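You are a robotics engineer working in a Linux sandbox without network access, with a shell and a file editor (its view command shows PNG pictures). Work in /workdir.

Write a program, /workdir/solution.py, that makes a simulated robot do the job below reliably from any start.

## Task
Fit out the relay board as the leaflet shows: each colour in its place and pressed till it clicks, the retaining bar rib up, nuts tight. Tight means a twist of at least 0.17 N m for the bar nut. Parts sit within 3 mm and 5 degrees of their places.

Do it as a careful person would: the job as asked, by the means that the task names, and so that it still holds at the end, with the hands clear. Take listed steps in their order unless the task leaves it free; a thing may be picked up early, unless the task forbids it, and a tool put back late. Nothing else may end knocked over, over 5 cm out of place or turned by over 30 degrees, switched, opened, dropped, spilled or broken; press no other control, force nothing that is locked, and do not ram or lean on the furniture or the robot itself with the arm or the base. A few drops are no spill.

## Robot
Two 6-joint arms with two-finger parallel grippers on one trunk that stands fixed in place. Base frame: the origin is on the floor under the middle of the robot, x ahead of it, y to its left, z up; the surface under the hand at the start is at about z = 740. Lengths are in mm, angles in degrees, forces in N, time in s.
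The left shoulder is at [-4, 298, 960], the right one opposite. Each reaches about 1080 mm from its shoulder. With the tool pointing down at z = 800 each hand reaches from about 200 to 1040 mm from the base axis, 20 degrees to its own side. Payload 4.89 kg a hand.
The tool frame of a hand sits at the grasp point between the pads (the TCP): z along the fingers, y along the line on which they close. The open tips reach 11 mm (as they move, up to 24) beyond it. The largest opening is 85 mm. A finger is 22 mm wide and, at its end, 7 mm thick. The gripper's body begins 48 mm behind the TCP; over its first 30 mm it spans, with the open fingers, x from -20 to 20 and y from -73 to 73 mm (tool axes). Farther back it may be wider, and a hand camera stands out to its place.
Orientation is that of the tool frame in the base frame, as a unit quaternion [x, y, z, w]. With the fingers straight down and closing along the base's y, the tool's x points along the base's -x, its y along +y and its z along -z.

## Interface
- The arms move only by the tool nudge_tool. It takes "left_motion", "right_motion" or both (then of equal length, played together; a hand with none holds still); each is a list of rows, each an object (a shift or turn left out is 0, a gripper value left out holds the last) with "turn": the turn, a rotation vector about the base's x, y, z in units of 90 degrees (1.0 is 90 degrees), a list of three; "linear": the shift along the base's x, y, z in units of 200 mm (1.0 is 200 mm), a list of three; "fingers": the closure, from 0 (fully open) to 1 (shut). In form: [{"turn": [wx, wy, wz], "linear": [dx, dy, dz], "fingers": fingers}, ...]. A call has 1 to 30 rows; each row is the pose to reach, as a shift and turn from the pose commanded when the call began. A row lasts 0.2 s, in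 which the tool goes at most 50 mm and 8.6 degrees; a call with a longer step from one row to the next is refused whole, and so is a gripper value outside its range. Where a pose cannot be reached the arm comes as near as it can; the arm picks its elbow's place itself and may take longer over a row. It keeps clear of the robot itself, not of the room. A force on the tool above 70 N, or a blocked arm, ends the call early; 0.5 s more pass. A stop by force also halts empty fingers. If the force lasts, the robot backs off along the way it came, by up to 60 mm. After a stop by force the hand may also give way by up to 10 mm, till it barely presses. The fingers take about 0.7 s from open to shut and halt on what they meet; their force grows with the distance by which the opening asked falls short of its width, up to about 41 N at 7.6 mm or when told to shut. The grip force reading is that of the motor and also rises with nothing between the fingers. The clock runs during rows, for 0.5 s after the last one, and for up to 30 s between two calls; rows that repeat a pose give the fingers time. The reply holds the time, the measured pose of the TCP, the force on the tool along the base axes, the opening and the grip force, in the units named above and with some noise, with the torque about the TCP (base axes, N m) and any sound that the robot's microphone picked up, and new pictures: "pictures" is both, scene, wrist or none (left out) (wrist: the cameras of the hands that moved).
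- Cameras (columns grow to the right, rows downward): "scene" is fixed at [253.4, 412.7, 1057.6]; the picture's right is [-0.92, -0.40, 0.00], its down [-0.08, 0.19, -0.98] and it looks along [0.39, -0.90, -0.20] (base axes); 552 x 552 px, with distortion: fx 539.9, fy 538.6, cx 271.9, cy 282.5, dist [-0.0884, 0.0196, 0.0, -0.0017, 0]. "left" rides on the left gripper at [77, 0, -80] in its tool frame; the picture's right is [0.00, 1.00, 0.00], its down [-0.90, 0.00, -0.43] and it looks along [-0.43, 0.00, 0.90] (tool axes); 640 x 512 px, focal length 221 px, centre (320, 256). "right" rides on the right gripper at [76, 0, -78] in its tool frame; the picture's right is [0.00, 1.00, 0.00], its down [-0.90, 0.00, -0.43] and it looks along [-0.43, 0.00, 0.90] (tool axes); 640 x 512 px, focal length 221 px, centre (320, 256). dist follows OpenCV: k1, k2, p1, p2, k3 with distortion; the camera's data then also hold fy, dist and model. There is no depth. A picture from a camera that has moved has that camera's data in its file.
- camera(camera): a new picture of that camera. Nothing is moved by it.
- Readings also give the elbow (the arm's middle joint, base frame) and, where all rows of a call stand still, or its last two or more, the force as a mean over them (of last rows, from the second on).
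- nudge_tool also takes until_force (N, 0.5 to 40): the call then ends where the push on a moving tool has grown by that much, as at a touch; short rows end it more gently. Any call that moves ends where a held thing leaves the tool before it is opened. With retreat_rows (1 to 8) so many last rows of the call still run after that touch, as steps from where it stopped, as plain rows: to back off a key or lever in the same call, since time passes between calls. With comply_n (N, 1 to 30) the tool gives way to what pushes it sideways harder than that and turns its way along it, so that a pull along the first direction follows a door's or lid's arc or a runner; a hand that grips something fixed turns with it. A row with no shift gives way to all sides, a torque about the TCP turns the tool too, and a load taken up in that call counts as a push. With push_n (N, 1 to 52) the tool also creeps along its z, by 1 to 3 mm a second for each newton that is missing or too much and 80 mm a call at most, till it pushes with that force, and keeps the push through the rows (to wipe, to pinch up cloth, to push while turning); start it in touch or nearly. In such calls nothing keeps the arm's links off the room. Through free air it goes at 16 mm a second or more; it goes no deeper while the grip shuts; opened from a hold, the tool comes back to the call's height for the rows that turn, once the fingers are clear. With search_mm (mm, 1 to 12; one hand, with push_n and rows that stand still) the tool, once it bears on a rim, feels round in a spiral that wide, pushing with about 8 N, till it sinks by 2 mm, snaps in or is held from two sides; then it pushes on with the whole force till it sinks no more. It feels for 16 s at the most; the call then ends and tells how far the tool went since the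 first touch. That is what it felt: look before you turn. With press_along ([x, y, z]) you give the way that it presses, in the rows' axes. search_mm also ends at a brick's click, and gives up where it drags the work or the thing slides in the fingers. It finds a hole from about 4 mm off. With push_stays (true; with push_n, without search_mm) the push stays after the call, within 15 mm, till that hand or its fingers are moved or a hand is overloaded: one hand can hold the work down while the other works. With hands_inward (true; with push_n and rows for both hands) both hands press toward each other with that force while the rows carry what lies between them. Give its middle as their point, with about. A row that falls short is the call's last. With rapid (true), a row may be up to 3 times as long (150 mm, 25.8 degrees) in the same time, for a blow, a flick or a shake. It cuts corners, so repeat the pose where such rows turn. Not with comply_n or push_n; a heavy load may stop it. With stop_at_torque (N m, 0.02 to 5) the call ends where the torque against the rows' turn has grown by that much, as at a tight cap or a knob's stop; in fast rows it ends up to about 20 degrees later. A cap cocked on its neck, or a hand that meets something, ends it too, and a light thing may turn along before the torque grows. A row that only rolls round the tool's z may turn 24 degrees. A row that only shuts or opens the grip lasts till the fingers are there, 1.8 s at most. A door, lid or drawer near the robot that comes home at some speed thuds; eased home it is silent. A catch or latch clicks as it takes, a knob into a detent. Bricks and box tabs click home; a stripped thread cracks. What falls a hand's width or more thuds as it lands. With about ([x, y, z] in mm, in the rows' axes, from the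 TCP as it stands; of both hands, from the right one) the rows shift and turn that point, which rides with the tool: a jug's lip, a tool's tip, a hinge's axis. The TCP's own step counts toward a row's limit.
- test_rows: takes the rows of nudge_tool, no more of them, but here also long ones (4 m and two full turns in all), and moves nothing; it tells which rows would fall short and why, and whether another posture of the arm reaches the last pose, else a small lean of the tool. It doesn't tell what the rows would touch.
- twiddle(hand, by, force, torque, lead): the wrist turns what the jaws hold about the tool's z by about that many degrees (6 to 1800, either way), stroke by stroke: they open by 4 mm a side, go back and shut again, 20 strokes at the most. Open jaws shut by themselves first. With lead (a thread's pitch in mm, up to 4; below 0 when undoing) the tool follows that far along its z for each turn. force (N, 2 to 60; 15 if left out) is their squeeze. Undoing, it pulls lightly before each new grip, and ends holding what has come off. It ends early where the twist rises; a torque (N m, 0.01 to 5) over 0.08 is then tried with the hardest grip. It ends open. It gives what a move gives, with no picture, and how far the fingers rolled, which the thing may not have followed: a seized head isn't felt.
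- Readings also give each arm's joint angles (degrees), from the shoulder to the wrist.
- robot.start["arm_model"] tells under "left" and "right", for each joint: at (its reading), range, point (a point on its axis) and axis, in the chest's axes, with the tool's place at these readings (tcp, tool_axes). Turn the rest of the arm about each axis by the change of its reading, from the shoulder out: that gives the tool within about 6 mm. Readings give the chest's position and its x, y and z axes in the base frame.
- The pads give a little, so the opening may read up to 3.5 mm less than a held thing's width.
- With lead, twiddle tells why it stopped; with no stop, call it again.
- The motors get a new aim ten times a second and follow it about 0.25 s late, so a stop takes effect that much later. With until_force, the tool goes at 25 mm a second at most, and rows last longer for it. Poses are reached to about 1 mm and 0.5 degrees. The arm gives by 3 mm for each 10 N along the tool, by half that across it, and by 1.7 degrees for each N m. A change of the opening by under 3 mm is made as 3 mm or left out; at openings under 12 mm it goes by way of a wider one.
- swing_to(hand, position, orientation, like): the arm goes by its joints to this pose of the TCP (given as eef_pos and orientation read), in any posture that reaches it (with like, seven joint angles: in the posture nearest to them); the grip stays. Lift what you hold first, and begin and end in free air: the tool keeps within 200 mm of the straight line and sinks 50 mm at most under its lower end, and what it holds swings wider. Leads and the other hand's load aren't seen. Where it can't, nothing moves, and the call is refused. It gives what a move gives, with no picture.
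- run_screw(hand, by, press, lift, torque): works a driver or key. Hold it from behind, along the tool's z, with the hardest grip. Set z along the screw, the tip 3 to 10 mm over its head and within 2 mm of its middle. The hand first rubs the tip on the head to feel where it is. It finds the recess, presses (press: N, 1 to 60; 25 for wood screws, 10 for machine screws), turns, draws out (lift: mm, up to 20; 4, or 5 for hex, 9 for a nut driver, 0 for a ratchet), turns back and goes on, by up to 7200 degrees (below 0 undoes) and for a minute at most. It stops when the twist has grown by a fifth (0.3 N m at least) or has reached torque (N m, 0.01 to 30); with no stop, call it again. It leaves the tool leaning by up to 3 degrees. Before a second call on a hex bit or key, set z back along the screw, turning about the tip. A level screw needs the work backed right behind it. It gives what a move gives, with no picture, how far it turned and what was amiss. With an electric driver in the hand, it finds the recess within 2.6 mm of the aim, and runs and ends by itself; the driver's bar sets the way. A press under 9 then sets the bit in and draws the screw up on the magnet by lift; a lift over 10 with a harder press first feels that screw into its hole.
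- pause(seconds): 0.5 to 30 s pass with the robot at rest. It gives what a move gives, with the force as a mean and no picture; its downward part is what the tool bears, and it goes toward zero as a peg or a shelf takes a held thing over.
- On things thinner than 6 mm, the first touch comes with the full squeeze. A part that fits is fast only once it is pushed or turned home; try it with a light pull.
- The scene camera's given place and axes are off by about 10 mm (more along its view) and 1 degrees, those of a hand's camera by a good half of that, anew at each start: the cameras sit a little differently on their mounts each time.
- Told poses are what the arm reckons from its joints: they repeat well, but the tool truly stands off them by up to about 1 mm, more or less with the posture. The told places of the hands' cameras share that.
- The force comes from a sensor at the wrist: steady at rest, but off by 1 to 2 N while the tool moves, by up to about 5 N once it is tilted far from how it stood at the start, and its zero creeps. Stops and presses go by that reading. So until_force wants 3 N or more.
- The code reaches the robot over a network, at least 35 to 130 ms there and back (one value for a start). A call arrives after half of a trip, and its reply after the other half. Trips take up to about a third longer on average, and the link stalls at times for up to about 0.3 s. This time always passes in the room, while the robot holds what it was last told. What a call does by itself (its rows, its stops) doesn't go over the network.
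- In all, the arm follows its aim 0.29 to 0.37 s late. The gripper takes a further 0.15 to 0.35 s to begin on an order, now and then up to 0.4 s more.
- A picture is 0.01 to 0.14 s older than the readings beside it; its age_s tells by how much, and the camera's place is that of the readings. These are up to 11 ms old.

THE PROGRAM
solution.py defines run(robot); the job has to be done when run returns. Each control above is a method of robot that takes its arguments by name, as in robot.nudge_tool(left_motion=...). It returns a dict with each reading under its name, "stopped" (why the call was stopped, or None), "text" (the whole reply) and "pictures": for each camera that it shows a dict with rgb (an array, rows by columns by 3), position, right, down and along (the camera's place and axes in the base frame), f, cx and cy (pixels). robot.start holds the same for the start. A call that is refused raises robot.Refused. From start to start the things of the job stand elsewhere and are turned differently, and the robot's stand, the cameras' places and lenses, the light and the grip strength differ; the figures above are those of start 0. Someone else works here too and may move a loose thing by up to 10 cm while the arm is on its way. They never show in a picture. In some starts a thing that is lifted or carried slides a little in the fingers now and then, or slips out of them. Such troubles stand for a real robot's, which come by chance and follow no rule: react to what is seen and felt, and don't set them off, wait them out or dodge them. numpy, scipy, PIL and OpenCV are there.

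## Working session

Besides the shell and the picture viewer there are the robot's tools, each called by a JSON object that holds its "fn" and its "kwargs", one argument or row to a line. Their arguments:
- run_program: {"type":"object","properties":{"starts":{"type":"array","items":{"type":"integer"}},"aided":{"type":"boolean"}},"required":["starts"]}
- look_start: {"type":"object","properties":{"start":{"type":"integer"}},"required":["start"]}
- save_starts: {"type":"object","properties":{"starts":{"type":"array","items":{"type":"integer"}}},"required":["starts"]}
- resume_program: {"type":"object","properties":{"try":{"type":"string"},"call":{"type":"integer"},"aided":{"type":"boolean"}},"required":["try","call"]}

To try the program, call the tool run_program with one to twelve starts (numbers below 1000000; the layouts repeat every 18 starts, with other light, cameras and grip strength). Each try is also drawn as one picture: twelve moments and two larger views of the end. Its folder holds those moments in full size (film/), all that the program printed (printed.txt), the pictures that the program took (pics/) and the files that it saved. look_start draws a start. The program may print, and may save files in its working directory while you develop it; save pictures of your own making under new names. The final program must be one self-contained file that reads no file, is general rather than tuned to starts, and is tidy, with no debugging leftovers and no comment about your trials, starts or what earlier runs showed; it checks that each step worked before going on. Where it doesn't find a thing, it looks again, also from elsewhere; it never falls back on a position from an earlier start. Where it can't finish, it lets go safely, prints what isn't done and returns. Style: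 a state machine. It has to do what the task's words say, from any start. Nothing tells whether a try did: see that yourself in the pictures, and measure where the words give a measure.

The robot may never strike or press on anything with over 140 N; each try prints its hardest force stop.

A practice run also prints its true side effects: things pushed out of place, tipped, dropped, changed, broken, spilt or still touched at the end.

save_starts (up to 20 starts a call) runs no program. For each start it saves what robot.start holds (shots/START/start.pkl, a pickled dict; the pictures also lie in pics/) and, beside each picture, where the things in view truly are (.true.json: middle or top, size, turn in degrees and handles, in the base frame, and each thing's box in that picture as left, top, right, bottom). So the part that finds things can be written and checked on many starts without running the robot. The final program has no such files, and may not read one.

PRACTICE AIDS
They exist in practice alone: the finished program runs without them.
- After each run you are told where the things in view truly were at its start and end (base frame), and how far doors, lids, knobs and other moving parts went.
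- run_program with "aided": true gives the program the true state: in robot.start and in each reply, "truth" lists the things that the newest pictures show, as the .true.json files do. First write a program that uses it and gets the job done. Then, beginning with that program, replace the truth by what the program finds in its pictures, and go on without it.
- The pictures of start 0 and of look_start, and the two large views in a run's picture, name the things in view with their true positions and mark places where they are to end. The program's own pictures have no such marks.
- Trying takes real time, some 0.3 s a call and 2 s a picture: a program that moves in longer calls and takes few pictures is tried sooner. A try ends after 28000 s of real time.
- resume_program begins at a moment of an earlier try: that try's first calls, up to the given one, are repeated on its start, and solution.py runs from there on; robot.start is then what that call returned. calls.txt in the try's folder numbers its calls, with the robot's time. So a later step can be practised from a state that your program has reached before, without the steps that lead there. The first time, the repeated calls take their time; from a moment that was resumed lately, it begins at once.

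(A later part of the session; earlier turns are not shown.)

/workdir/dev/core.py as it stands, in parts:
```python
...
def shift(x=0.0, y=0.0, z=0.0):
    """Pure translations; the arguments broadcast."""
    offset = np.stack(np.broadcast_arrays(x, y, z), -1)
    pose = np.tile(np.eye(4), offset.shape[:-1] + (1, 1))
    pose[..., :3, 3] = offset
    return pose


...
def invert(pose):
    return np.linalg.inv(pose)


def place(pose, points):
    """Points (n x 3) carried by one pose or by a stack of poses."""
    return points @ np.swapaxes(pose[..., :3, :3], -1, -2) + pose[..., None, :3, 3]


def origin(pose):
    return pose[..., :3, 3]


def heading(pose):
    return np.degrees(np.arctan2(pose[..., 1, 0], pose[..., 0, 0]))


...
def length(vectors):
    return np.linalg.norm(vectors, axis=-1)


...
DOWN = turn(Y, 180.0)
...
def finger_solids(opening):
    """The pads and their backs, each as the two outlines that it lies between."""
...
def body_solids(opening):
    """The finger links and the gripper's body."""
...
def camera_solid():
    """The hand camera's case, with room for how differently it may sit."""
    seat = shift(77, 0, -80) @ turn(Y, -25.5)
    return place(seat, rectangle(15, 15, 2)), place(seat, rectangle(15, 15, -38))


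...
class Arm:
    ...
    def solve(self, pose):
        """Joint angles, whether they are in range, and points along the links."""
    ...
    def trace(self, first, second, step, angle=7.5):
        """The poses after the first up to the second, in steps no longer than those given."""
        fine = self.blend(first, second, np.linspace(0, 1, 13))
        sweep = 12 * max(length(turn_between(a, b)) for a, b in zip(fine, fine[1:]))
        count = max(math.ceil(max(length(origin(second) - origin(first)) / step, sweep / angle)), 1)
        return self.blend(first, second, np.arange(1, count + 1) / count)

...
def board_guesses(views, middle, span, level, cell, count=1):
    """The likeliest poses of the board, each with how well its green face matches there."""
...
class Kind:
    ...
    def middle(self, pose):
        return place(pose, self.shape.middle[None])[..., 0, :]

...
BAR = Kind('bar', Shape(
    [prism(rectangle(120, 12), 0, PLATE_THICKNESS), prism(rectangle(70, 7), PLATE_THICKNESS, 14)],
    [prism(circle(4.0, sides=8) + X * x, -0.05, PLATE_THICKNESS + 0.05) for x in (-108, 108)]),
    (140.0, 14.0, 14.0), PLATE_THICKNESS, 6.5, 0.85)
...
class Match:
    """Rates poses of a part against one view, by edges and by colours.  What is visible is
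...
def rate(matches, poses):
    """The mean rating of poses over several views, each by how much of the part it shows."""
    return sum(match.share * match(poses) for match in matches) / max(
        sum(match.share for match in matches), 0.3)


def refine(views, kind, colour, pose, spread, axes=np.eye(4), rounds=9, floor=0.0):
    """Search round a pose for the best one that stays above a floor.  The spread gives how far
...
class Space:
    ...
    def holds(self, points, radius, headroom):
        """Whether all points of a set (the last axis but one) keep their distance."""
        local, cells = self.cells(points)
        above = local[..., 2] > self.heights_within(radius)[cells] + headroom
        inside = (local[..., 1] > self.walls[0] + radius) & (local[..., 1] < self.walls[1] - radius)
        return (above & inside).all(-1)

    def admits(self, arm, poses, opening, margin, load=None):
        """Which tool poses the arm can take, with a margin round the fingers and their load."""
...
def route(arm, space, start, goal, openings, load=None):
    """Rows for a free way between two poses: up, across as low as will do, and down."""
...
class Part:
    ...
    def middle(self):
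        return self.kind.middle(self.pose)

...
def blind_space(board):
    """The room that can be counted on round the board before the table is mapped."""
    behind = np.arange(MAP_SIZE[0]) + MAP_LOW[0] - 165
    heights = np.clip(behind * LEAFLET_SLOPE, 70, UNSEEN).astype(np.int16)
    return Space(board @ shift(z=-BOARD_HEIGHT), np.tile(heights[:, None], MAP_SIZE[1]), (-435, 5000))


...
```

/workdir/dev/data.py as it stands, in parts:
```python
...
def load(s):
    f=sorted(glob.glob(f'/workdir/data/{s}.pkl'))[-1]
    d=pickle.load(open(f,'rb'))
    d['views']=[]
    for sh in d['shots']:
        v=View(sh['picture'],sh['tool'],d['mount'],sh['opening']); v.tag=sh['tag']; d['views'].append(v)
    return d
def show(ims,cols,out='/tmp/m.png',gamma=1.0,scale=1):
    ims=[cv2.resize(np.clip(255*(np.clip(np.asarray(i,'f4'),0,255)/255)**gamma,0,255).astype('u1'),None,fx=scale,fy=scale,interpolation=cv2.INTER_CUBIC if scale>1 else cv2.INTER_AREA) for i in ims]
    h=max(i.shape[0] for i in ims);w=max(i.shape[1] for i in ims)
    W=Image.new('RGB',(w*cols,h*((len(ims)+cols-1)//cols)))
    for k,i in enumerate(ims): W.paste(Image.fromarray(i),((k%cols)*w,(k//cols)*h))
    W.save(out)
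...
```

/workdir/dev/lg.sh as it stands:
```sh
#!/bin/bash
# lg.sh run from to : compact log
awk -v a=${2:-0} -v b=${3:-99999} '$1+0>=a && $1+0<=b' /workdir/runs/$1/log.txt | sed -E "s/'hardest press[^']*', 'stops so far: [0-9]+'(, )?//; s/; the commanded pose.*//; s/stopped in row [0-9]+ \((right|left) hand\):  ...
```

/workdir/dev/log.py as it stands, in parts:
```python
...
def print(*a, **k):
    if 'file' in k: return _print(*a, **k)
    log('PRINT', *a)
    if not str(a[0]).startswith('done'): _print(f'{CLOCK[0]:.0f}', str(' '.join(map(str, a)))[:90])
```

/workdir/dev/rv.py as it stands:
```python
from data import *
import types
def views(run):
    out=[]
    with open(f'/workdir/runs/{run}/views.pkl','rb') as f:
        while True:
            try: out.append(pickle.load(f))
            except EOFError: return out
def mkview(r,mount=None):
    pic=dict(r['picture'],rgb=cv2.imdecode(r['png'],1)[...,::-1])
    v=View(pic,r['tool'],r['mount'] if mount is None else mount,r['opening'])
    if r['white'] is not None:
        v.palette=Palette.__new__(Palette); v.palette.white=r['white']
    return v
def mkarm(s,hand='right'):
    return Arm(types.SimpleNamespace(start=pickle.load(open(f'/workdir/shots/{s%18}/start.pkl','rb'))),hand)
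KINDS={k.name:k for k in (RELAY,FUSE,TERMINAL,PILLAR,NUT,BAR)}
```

```bash
cd /workdir && cat > /tmp/a.py <<'E'
from rv import *
R=views('015_start0')
for r in R[88:103]:
    print(r['n'],r['state'],r['clock'],origin(r['tool']),[(t['centre'],t['yaw']) for t in r['truth'] if 'grey t' in t['name']])
print([(t['name'],t['centre'],t['size']) for r in R[:20] for t in r['truth'] or [] if t['centre'][1]>-60][:12])
for run in ('015_start0','015_start2'):
  R=views(run)
  for r in R:
    if r['state'] in('approach','carry') and r['clock']<(890 if run[-1]=='0' else 9999):
        kind=KINDS[r['part'][0]]; v=mkview(r); col=r['part'][1]
        if r['state']=='approach':
            if kind is BAR: continue
            p,q=refine([v],kind,col,r['part'][2],(2,2,0,0,0,4*(not kind.round)))
        else: p=r['tool']@invert(r['plan']['grip'])
        c=kind.middle(p); t=min(r['truth'],key=lambda t:length(c-t['centre']))
        if r['plan']['final']: print(run[-1],r['state'][:3],kind.name[:3],((c-t['centre'])@r['tool'][:3,:3]).round(1),end=' | ' if r['state']=='approach' else '\n')
R=views('015_start15'); left=mkarm(15,'left'); left.pose=R[5]['tool']; b=R[6]['board']; print(origin(b),heading(b))
sp=blind_space(b); P=left.trace(left.pose,shift(380,420,1050)@DOWN,12,5); print(sp.admits(left,P,85,12)*1,left.solve(P)[1]*1)
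E
dev/py /tmp/a.py
```

```text
88 approach 856.6 [ 712.6 -519.7  816.1] [([714.0, -521.0, 748.0], 95.0)]
89 carry 868.9 [ 698.9 -560.8  815.8] [([701.0, -561.0, 796.0], 150.0)]
90 approach 883.3 [ 704.8 -551.4  816.3] [([700.0, -562.0, 748.0], 150.0)]
91 search 905.7 [ 698.1 -617.8  894.2] [([714.0, -783.0, 748.0], 54.0)]
92 search 909.8 [ 661.4 -622.3  897.8] [([714.0, -783.0, 748.0], 54.0)]
93 search 915.8 [ 660.  -613.   898.2] [([714.0, -783.0, 748.0], 54.0)]
94 search 932.2 [ 570.9 -339.5  924.4] [([714.0, -783.0, 748.0], 54.0)]
95 search 935.2 [570.9 -89.6 923. ] [([714.0, -783.0, 748.0], 54.0)]
96 search 937.7 [711.8 -70.2 924.2] [([714.0, -783.0, 748.0], 54.0)]
97 search 940.1 [ 818.4 -113.4  925.4] [([714.0, -783.0, 748.0], 54.0)]
98 search 943.2 [ 827.7 -362.8  926.7] [([714.0, -783.0, 748.0], 54.0)]
99 search 946.1 [ 817.8 -613.1  925.5] [([714.0, -783.0, 748.0], 54.0)]
100 search 948.5 [ 711.  -609.9  924.5] [([714.0, -783.0, 748.0], 54.0)]
101 search 951.0 [ 571.  -590.   922.5] [([714.0, -783.0, 748.0], 54.0)]
102 approach 960.0 [689.   39.3 823.1] [([714.0, -783.0, 748.0], 54.0)]
[]
0 app rel [0.3 0.1 0.3] | 0 app rel [0.7 0.7 0.3] | 0 car rel [-0.   0.8  0.5]
0 app rel [ 0.1 -0.1  0.3] | 0 car rel [ 0.8 -1.1  1.1]
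0 app rel [-0.4 -0.8  0.3] | 0 car rel [ 1.4 -1.1  1.2]
0 app rel [0.7 0.4 0.3] | 0 car rel [-0.1  0.6  0.9]
0 app fus [ 0.6 -0.6  0.3] | 0 car fus [2.1 0.1 1.1]
0 app fus [ 1.  -0.6  0.3] | 0 car fus [1.5 0.1 0.5]
0 app fus [ 0.8 -1.1  0.3] | 0 car fus [ 1.8 -0.3  1.1]
0 app ter [ 1.2 -0.3  0.8] | 0 car ter [ 1.5 -0.3  0.4]
0 app ter [ 0.7 -0.   0.8] | 0 car ter [ 1.5 -0.3  0.8]
2 app rel [ 0.1  0.4 -0.5] | 2 car rel [ 0.6 -0.3 -0.2]
2 app rel [ 0.6  0.5 -0.5] | 2 car rel [ 0.8 -0.1  0.3]
2 app rel [ 0.3 -0.3 -0.5] | 2 car rel [-0.1  0.4 -0.1]
2 app rel [ 0.2 -0.3 -0.5] | 2 car rel [1.  0.2 0.4]
2 app fus [-0.3  0.3 -0.5] | 2 car fus [ 0.2 -0.1  1. ]
2 app fus [ 0.1 -0.6 -0.5] | 2 car fus [ 0.3 -0.  -0.6]
2 app fus [ 1.2  0.4 -0.5] | 2 car fus [ 0.9  0.4 -0.3]
2 app ter [ 1.  -0.2  0. ] | 2 car ter [1.  0.3 0.1]
2 app ter [ 0.5 -0.6  0. ] | 2 car ter [-0.1  0.  -0.1]
2 app ter [ 0.5 -0.2  0. ] | 2 car ter [ 0.9 -0.3 -0.2]
2 app ter [0.3 0.1 0. ] | 2 car ter [ 0.6 -0.1 -0.1]
2 app pil [ 0.1 -0.9 -0.8] | 2 car pil [-0.  -0.3  0. ]
2 app pil [ 0.1  0.2 -0.8] | 2 car pil [ 0.1  0.1 -0.2]
2 car bar [-0.2  0.6  0.4]
2 app nut [-0.3  0.2 -0.3] | 2 car nut [ 0.4 -0.4 -0.1]
2 app nut [-0.3 -0.5 -0.3] | 2 car nut [ 0.6 -0.3  0.3]
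[ 635. -355.  754.] 0.0
[1 1 1 1 1 1 1 1 1 1 1 1 1 1 1 1 1 1 1 1 1 1 1 1 1 1 1 1 1 1 1 1 1 1 1 1 1 1 1 1 1 1 1 1 1 1 1 1 1 1 1] [1 1 1 1 1 1 1 1 1 1 1 1 1 1 1 1 1 1 1 1 1 1 1 1 1 1 1 1 1 1 1 1 1 1 1 1 1 1 1 1 1 1 1 1 1 1 1 1 1 1 1]
```

```bash
cd /workdir && cat > /tmp/a.py <<'E'
from rv import *
R=views('015_start15'); left=mkarm(15,'left'); left.pose=R[5]['tool']; b=R[6]['board']
vs=[mkview(r) for r in R[:6]]
for n in range(2,7): print([(origin(p).round(),heading(p),q.round(2)) for p,q in board_guesses(vs[:n],(650,0),750,754,5.0,3)])
sp=blind_space(b); G=shift(380,420,1050)@DOWN
print(route(left,sp,left.pose,G,[85]))
up=np.concatenate([left.trace(left.pose,left.pose,10),left.trace(G,G,10)]); print(left.solve(up)[1], sp.holds(left.solve(up)[2]+Z*200,42,0))
P=left.trace(left.pose,G,12,5); print(sp.admits(left,P,85,1)*1)
R=views('015_start0'); show([mkview(R[k]).rgb for k in (91,100,102,103)],2)
E
dev/py /tmp/a.py
```

```text
[(array([ 635., -355.,  754.]), np.float64(-180.0), np.float64(0.68)), (array([910., -35., 754.]), np.float64(-89.99999999999999), np.float64(0.55)), (array([745., 365., 754.]), np.float64(0.0), np.float64(0.49))]
[(array([ 635., -360.,  754.]), np.float64(-180.0), np.float64(0.68)), (array([910., -35., 754.]), np.float64(-89.99999999999999), np.float64(0.56)), (array([ 900., -675.,  754.]), np.float64(89.99999999999999), np.float64(0.5))]
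[(array([ 635., -360.,  754.]), np.float64(-180.0), np.float64(0.69)), (array([915., -35., 754.]), np.float64(89.99999999999999), np.float64(0.57)), (array([ 900., -680.,  754.]), np.float64(89.99999999999999), np.float64(0.53))]
[(array([ 635., -360.,  754.]), np.float64(-180.0), np.float64(0.7)), (array([910., -35., 754.]), np.float64(89.99999999999999), np.float64(0.57)), (array([745., 365., 754.]), np.float64(0.0), np.float64(0.51))]
[(array([ 635., -355.,  754.]), np.float64(-180.0), np.float64(0.71)), (array([915., -35., 754.]), np.float64(89.99999999999999), np.float64(0.56)), (array([745., 430., 754.]), np.float64(0.0), np.float64(0.52))]
None
[False  True] [ True  True]
[1 1 1 1 1 1 1 1 1 1 1 1 1 1 1 1 1 1 1 1 1 1 1 1 1 1 1 1 1 1 1 1 1 1 1 1 1 1 1 1 1 1 1 1 1 1 1 1 1 1 1]
```

View /tmp/m.png

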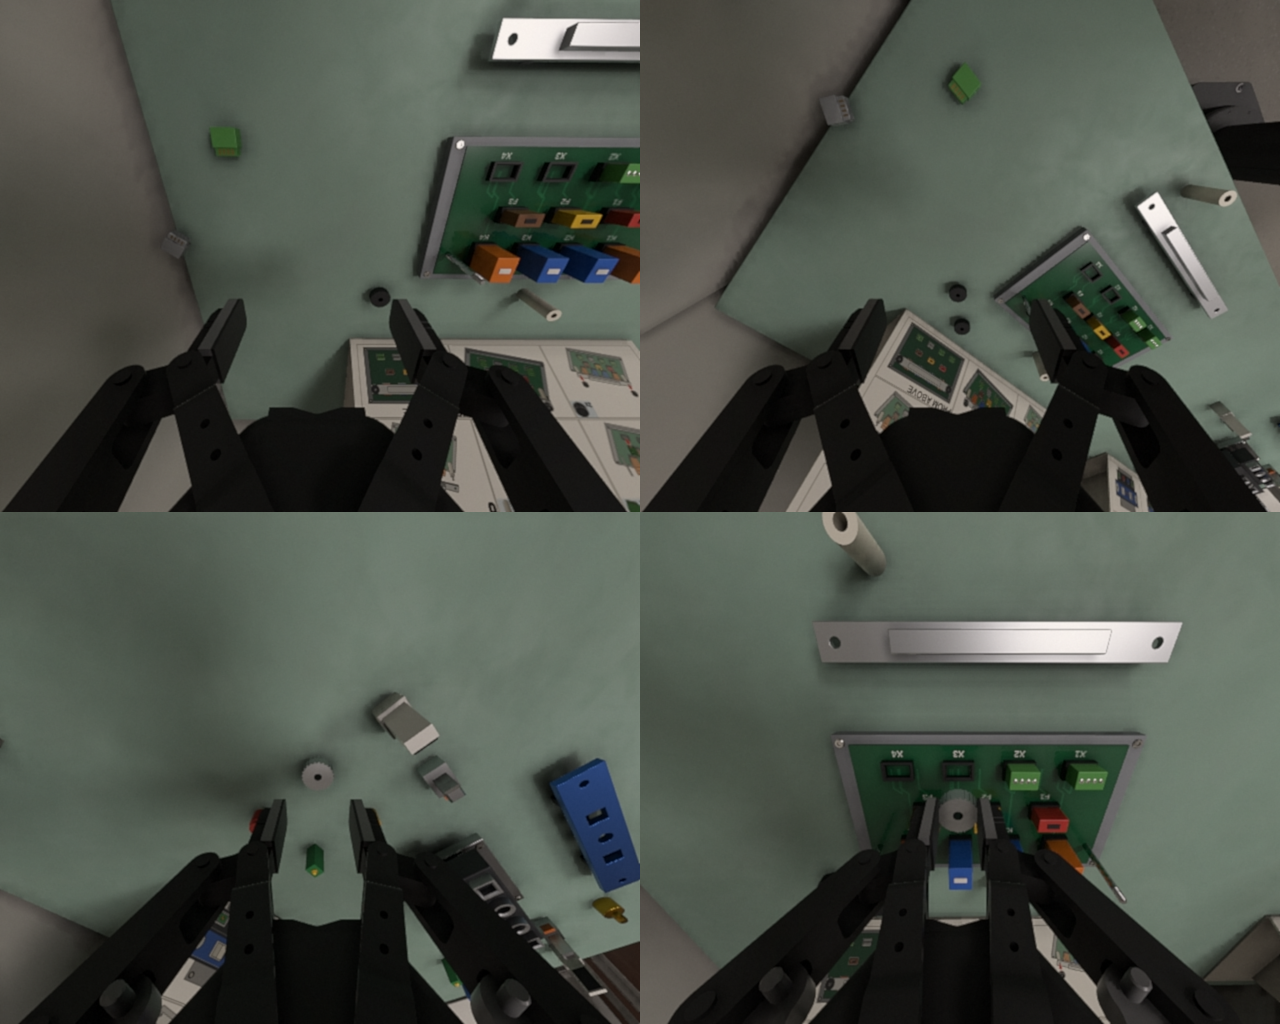

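```bash
cd /workdir && grep -n "^ *708.9" runs/015_start0/log.txt | head -1 | cut -c1-260; ls runs/015_start0/film runs/015_start2/film | head -30 | tr '\n' ' '; cat > /tmp/a.py <<'E'
from rv import *
import json
f=sorted(glob.glob('/workdir/runs/016_start0/pics/*scene.png'))[-1]; c=json.load(open(f[:-3]+'json'))
im=cv2.imread(f)[...,::-1]; S=5
T=shift(735.5,-116.1,790.9); T[:3,:3]=Rotation.from_quat([0.749,0.434,0.437,-0.246]).as_matrix()
R=np.array([c['right'],c['down'],c['along']]); K=np.array([[c['f'],0,c['cx']],[0,c.get('fy',c['f']),c['cy']],[0,0,1]])
pr=lambda P:cv2.projectPoints((P-c['position'])@R.T,np.zeros(3),np.zeros(3),K,np.array(c['dist'],float))[0][:,0]
big=cv2.resize(im,None,fx=S,fy=S,interpolation=cv2.INTER_CUBIC).copy(); b2=big.copy()
off=np.array([0,0.])
for sol in finger_solids(28)+body_solids(28)+[camera_solid()]:
    h=cv2.convexHull(((pr(place(T,np.vstack(sol)))+off)*S).astype(np.int32)); cv2.polylines(b2,[h],True,(255,0,255),1)
show([x[220*S:420*S,60*S:250*S] for x in (big,b2)],2,gamma=0.55)
E
dev/py /tmp/a.py
```

```text
321:  708.9       . [ 558.1 -546.2  769.5] op 23.1 F [0.7, -0.6, 0.2] ['hardest press of base, trunk or arm so far: 77 N', 'stops so far: 1', "stopped in row 11 (right hand): the force on the tool changed by as much as was asked; the commanded pose now lies on
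runs/015_start0/film: 00_0s.png 01_40s.png 02_118s.png 03_174s.png 04_273s.png 05_377s.png 06_591s.png 07_812s.png 08_1008s.png 09_1186s.png 10_1475s.png 11_1652s.png  runs/015_start2/film: 00_0s.png 01_40s.png 02_112s.png 03_160s.png 04_225s.png 05_320s.png 06_511s.png 07_712s.png 08_882s.png 09_1033s.png 10_1317s.png 11_1562s.png 
```

View /tmp/m.png

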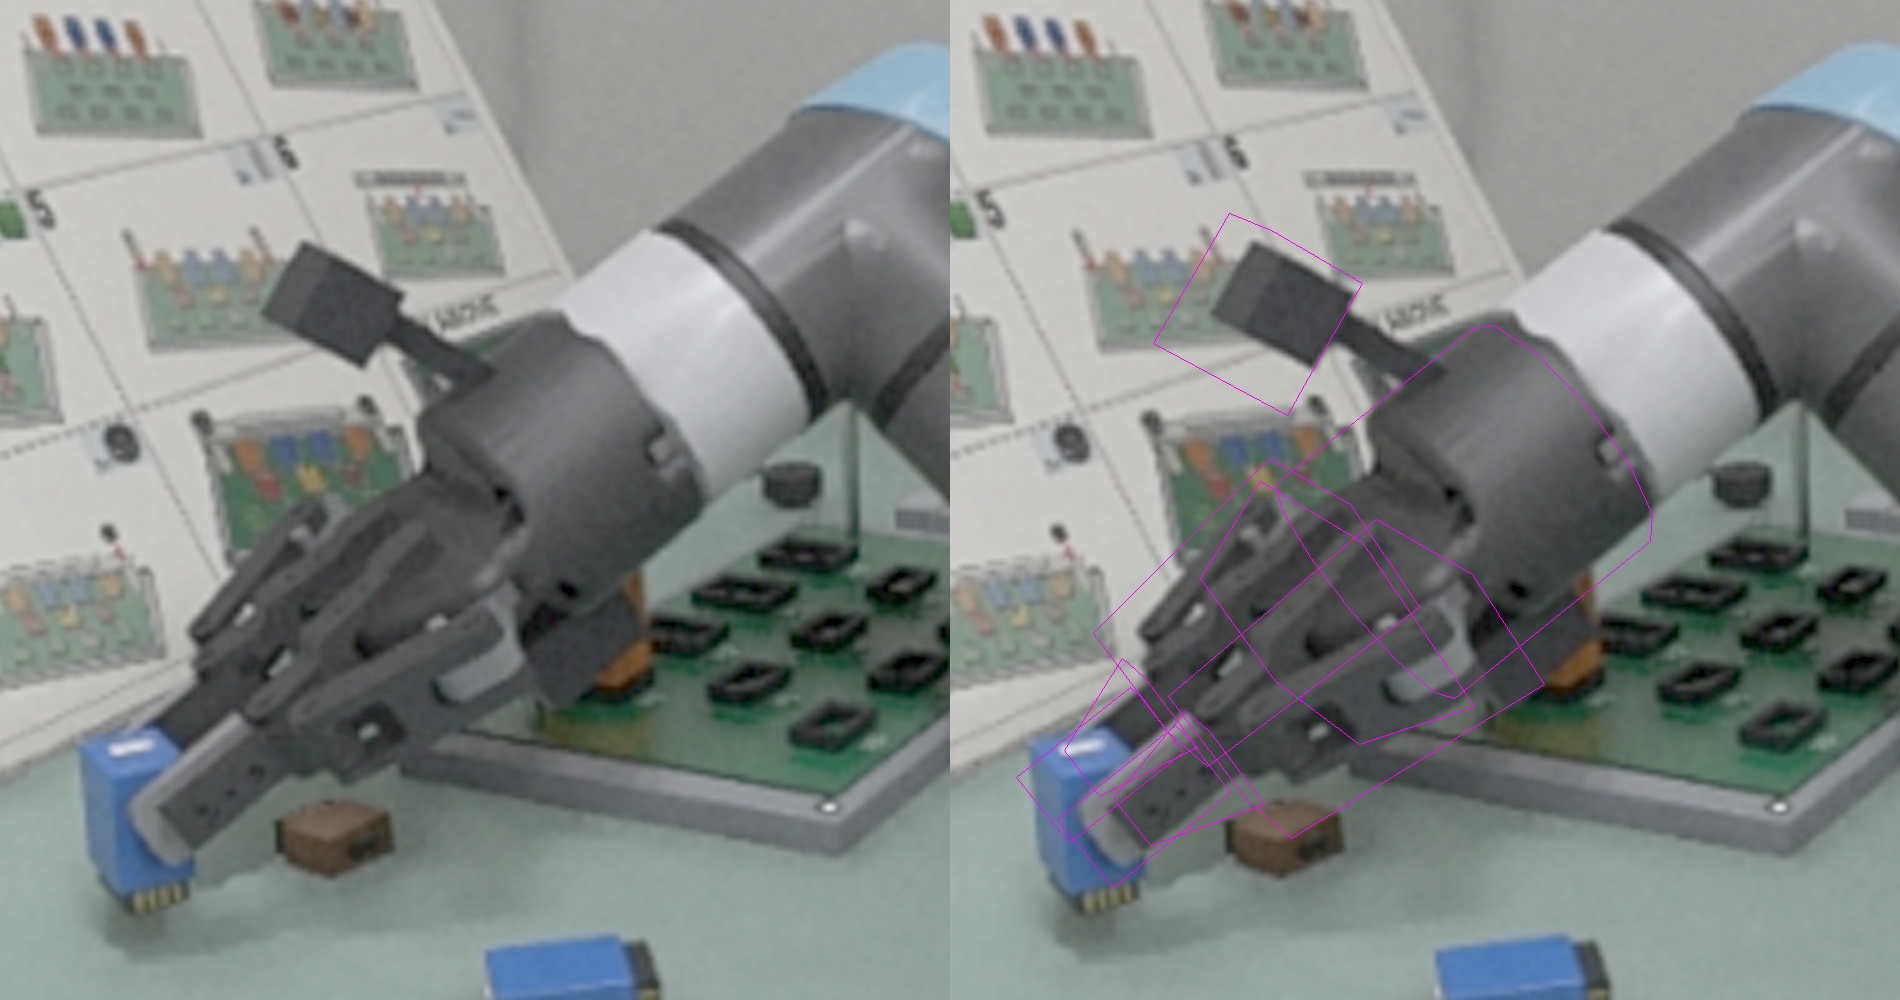

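```bash
cd /workdir && cat > /tmp/a.py <<'E'
from rv import *
import json
ims=[]
def one(im,c,T,op):
    S=4
    R=np.array([c['right'],c['down'],c['along']]); K=np.array([[c['f'],0,c['cx']],[0,c.get('fy',c['f']),c['cy']],[0,0,1]])
    pr=lambda P:cv2.projectPoints((P-c['position'])@R.T,np.zeros(3),np.zeros(3),K,np.array(c['dist'],float))[0][:,0]
    big=cv2.resize(np.asarray(im),None,fx=S,fy=S,interpolation=cv2.INTER_CUBIC).copy()
    for sol in body_solids(op)[3:]+[camera_solid()]:
        h=cv2.convexHull(((pr(place(T,np.vstack(sol))))*S).astype(np.int32)); cv2.polylines(big,[h],True,(255,0,255),1)
    m=(pr(place(T,np.array([[0,0,-80.]])))[0]*S).astype(int)+500
    ims.append(np.pad(big,((500,500),(500,500),(0,0)))[m[1]-330:m[1]+330,m[0]-320:m[0]+320])
for s,h in ((0,'left'),(2,'right'),(5,'left'),(12,'left'),(7,'left'),(0,'right')):
    a=mkarm(s,h); p=a.robot.start['pictures']['scene']; one(p['rgb'],p,a.pose,85)
show(ims,3,gamma=0.5)
E
dev/py /tmp/a.py
```

```text
(no output)
```

View /tmp/m.png

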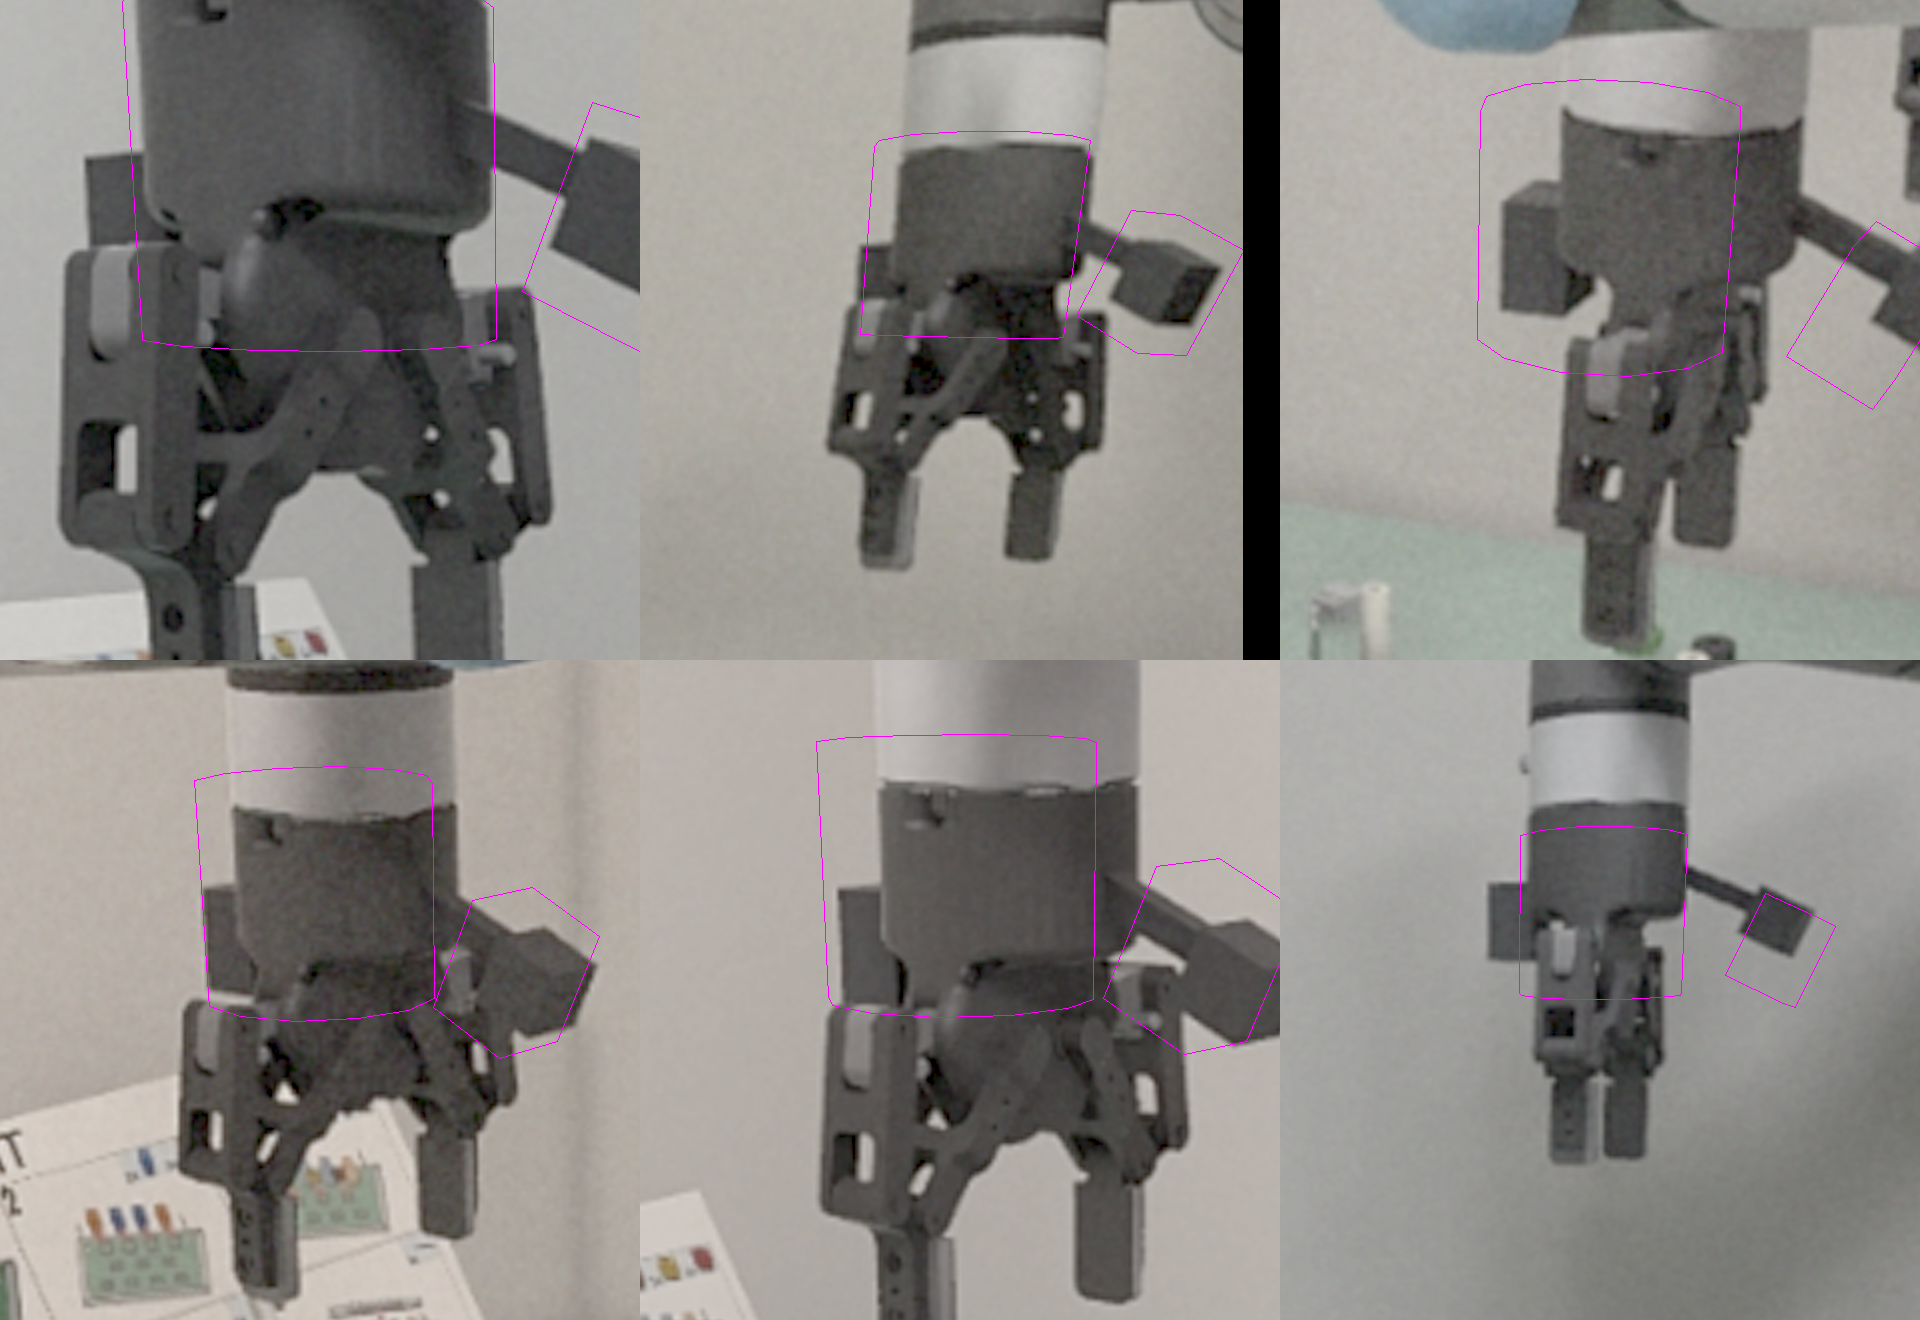

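```bash
cd /workdir && cat > /tmp/a.py <<'E'
from rv import *
for run in ('015_start0','015_start2'):
  R=views(run)
  for r in R:
    if r['state']=='finish_step':
        kind=KINDS[r['part'][0]]; v=mkview(r); col=r['part'][1]; P=r['plan']['target']
        dz=np.arange(-5,12,.5); q=rate([Match(v,kind,col,P)],shift(z=dz)@P)
        p2,q2=refine([v],kind,col,P,(1,1,0,0,0,1.5))
        print(run[-1],kind.name,col,dz[q.argmax()],q.max().round(2),'|',origin(p2)-origin(P),round(q2,2),end='   ;   ')
print()
E
dev/py /tmp/a.py; W=150 dev/lg.sh 015_start2 1000 1600 | grep -v "approach \[\|take \[\|finish_step\|carry \[\|PRINT" | head -70
```

```text
0 relay orange 1.0 1.21 | [-0.19  0.52 -0.  ] 1.22   ;   0 relay blue -2.5 1.17 | [-0.59  1.77  0.  ] 1.21   ;   0 relay blue -2.5 1.16 | [-0.82  1.22 -0.  ] 1.23   ;   0 relay orange -0.5 1.17 | [-0.38 -0.32  0.  ] 1.18   ;   0 fuse red -2.0 1.12 | [-2.2   0.11  0.  ] 1.15   ;   0 fuse yellow -3.0 1.16 | [-1.79  0.9   0.  ] 1.22   ;   0 fuse brown -3.5 0.96 | [-2.16  0.84  0.  ] 1.01   ;   0 terminal green -4.0 0.88 | [-2.4   0.59  0.  ] 0.95   ;   0 terminal green -4.0 0.88 | [-2.45  0.68  0.  ] 0.94   ;   2 relay orange -0.5 1.22 | [0.35 0.78 0.  ] 1.24   ;   2 relay blue -0.5 1.09 | [-1.19 -0.81  0.  ] 1.21   ;   2 relay blue -1.5 1.09 | [-1.47 -0.38  0.  ] 1.2   ;   2 relay orange 1.5 0.92 | [-1.23 -0.26  0.  ] 0.97   ;   2 fuse red 1.5 1.12 | [-1.07 -0.16  0.  ] 1.15   ;   2 fuse yellow -1.0 1.2 | [-0.68 -0.27  0.  ] 1.22   ;   2 fuse brown -1.5 0.84 | [0.1  1.01 0.  ] 0.84   ;   2 terminal green 0.5 0.99 | [-0.55  0.21  0.  ] 1.03   ;   2 terminal green -1.5 0.89 | [-0.69 -0.4   0.  ] 0.91   ;   2 terminal grey 2.0 0.78 | [-0.24 -0.04  0.  ] 0.79   ;   2 terminal green -1.0 0.95 | [-0.63 -0.17  0.  ] 0.98   ;   2 pillar white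 0.5 0.83 | [-0.07  0.17  0.  ] 0.83   ;   2 pillar white -2.0 0.93 | [-1.2   0.04  0.  ] 0.98   ;   2 bar metal -1.5 1.13 | [-0.87  0.02  0.  ] 1.21   ;   2 nut black -2.0 0.91 | [-1.16 -0.19  0.  ] 0.95   ;   2 nut black -0.5 1.04 | [-0.4 -0.1  0. ] 1.05   ;   
 1001.9 choose white pillar at [1019.5 271.4 762.8] up 1.0 w16.0 (8.0, 3.0) lean 20>20 to [905.5 141.1 740.3] up 1 final False #322
 1007.4 refine v86 1.20 shift [-0.2 0.3 0. ] turn [0. 0. 0.] at [1019.3 271.6 762.8]
 1019.5 refine v87 1.04 shift [ 0.6 -0. 0.1] turn [ 0. -0.2 -0. ] at [904.7 140.9 810.7]
 1026.7 . [902.4 142.3 769.8] op 16.1 F [0.8, -1.4, 0.8] ["TOUCH
 1030.1 set_down [903. 142.1 817.5] op 32.9 #332
 1030.1 choose white pillar at [905.5 141.1 762.8] up 1.0 w16.0 (8.0, 3.0) lean 0>0 to [912.7 250.2 754.2] up 1 final True #332
 1032.5 refine v88 1.23 shift [-1.5 0.1 0. ] turn [0. 0. 0.] at [904. 141.2 762.8]
 1044.7 refine v89 1.21 shift [ 0.3 -0. -0.5] turn [ 0. -0.2 0. ] at [911.7 250.3 859.6]
 1057.3 . [912.8 250. 811. ] op 16.1 F [-0.8, 0.2, 0.6] ["TOUCH
 1063.0 . [911.4 250.6 802.2] op 16.1 F [1.9, -0.7, 1.1] ['went: [-1.6, 0.1, 0.0]', 'SANK
 1063.0 fit [911.4 250.6 802.2] op 16.1 off [-1.7 0.7 0. ] #342
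 1066.9 choose [911.1 250.3 849.8] op 24.7 #344
 1083.0 study [694.2 200.3 909.8] op 84.7 #347
 1083.0 choose metal bar at [703.8 194.2 759.7] up 1.0 w14.0 (8.0, 3.0) lean 3>0 to [836.3 326.5 799.2] up 1 final True #347
 1090.8 refine v94 1.29 shift [0.1 0.1 0.1] turn [-0.6 -0.2 0. ] at [703.6 194.2 759.8]
 1105.2 refine v95 1.14 shift [-0.6 -0. 3.5] turn [-0. 1.1 0. ] at [836.9 325.9 850. ]
 1115.2 . [835.9 327. 829.8] op 13.9 F [-0.3, -0.5, 0.3] ["TOUCH
 1121.2 . [834.8 326.7 829.2] op 13.9 F [0.3, -0.6, 0.7] ['went: [-1.5, -0.4, -0.3]', 'SANK
 1121.2 fit [834.8 326.7 829.2] op 13.9 off [-1.5 0.1 -1.1] #357
 1125.1 choose black nut at [739.5 93.7 748.3] up 1.0 w24.4 (8.0, 3.0) lean 0>0 to [759.9 402.9 804.2] up 1 final True #359
 1129.1 refine v97 1.10 shift [-0.2 0.1 0. ] turn [0. 0. 0.] at [739.3 93.8 748.3]
 1143.4 refine v98 0.94 shift [-5.1 0. 5.8] turn [ 0. -6. 0.] at [764.7 403.8 855.2]
 1150.7 . [759.4 403. 836.6] op 23.3 F [-2.1, -1.4, -0.4] ["TOUCH
 1156.4 . [759.4 403.1 836.5] op 23.3 F [-1.4, -0.4, 1.4] ['went: [0.0, 0.1, -0.1]', 'SANK
 1156.4 fit [759.4 403.1 836.5] op 23.3 off [-0.4 0.2 5.5] #368
 1219.7 . [759.7 403.1 833.3] op 34.8 F [0.7, -0.9, 0.3] ['fingers rolled: 1060.0', 'strokes: 7']
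 1281.3 . [759.2 402.8 830.3] op 34.8 F [0.2, -0.9, 0.7] ['fingers rolled: 900.0', 'strokes: 6']
 1317.5 . [760. 403.5 829.1] op 34.8 F [0.5, -1.0, -0.6] ['fingers rolled: 241.0', 'strokes: 4', 'stopped: the twist at the wrist rose to the torque a
 1317.5 tighten [760. 403.5 829.1] op 34.8 #371
 1320.9 choose black nut at [996.1 108.3 748.3] up 1.0 w24.4 (8.0, 3.0) lean 20>20 to [905.5 112.8 740.3] up 1 final False #373
 1328.7 refine v100 0.83 shift [-0.8 0.5 0. ] turn [0. 0. 0.] at [995.2 108.9 748.3]
 1341.5 refine v101 0.97 shift [-14.3 -0. 17.7] turn [ 0. -7.9 0. ] at [924.5 108.1 783.9]
 1349.2 . [897.7 114.7 768.6] op 24.5 F [1.7, -0.2, 1.1] ["TOUCH
 1352.9 set_down [897.7 114.6 816.7] op 41.3 #383
 1352.9 choose black nut at [905.5 112.8 748.3] up 1.0 w24.4 (8.0, 3.0) lean 0>0 to [912.7 250.2 804.2] up 1 final True #383
 1355.6 refine v102 1.12 shift [-0.3 -0.4 0. ] turn [0. 0. 0.] at [905.2 112.4 748.3]
 1368.4 refine v103 1.14 shift [-4.7 0. 5.2] turn [ 0. -8.6 0. ] at [917.1 250.8 855.5]
 1375.5 . [912.2 250.3 836.5] op 24.5 F [0.0, -0.2, -0.3] ["TOUCH
 1392.8 . [912.6 250.5 835.2] op 22.8 F [20.4, -5.3, 8.1] ['went: [0.3, 0.2, -1.3]']
 1392.8 fit [912.6 250.5 835.2] op 22.8 off [-0.2 0.3 4.2] #392
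 1458.5 . [912.8 249.6 833.5] op 34.8 F [0.5, -0.1, 1.0] ['fingers rolled: 1050.0', 'strokes: 7']
 1519.6 . [912.4 250.1 831.5] op 35.3 F [0.4, -0.1, 1.3] ['fingers rolled: 900.0', 'strokes: 6']
 1555.2 . [912.9 250.3 830.2] op 34.8 F [-0.1, -0.8, 0.2] ['fingers rolled: 241.0', 'strokes: 4', 'stopped: the twist at the wrist rose to the torque 
 1555.2 tighten [912.9 250.3 830.2] op 34.8 #395
 1558.7 choose [913.1 250.3 878.3] op 37.9 #397
 1561.9 withdraw [811.9 305.1 989.8] op 85.2 #398
```

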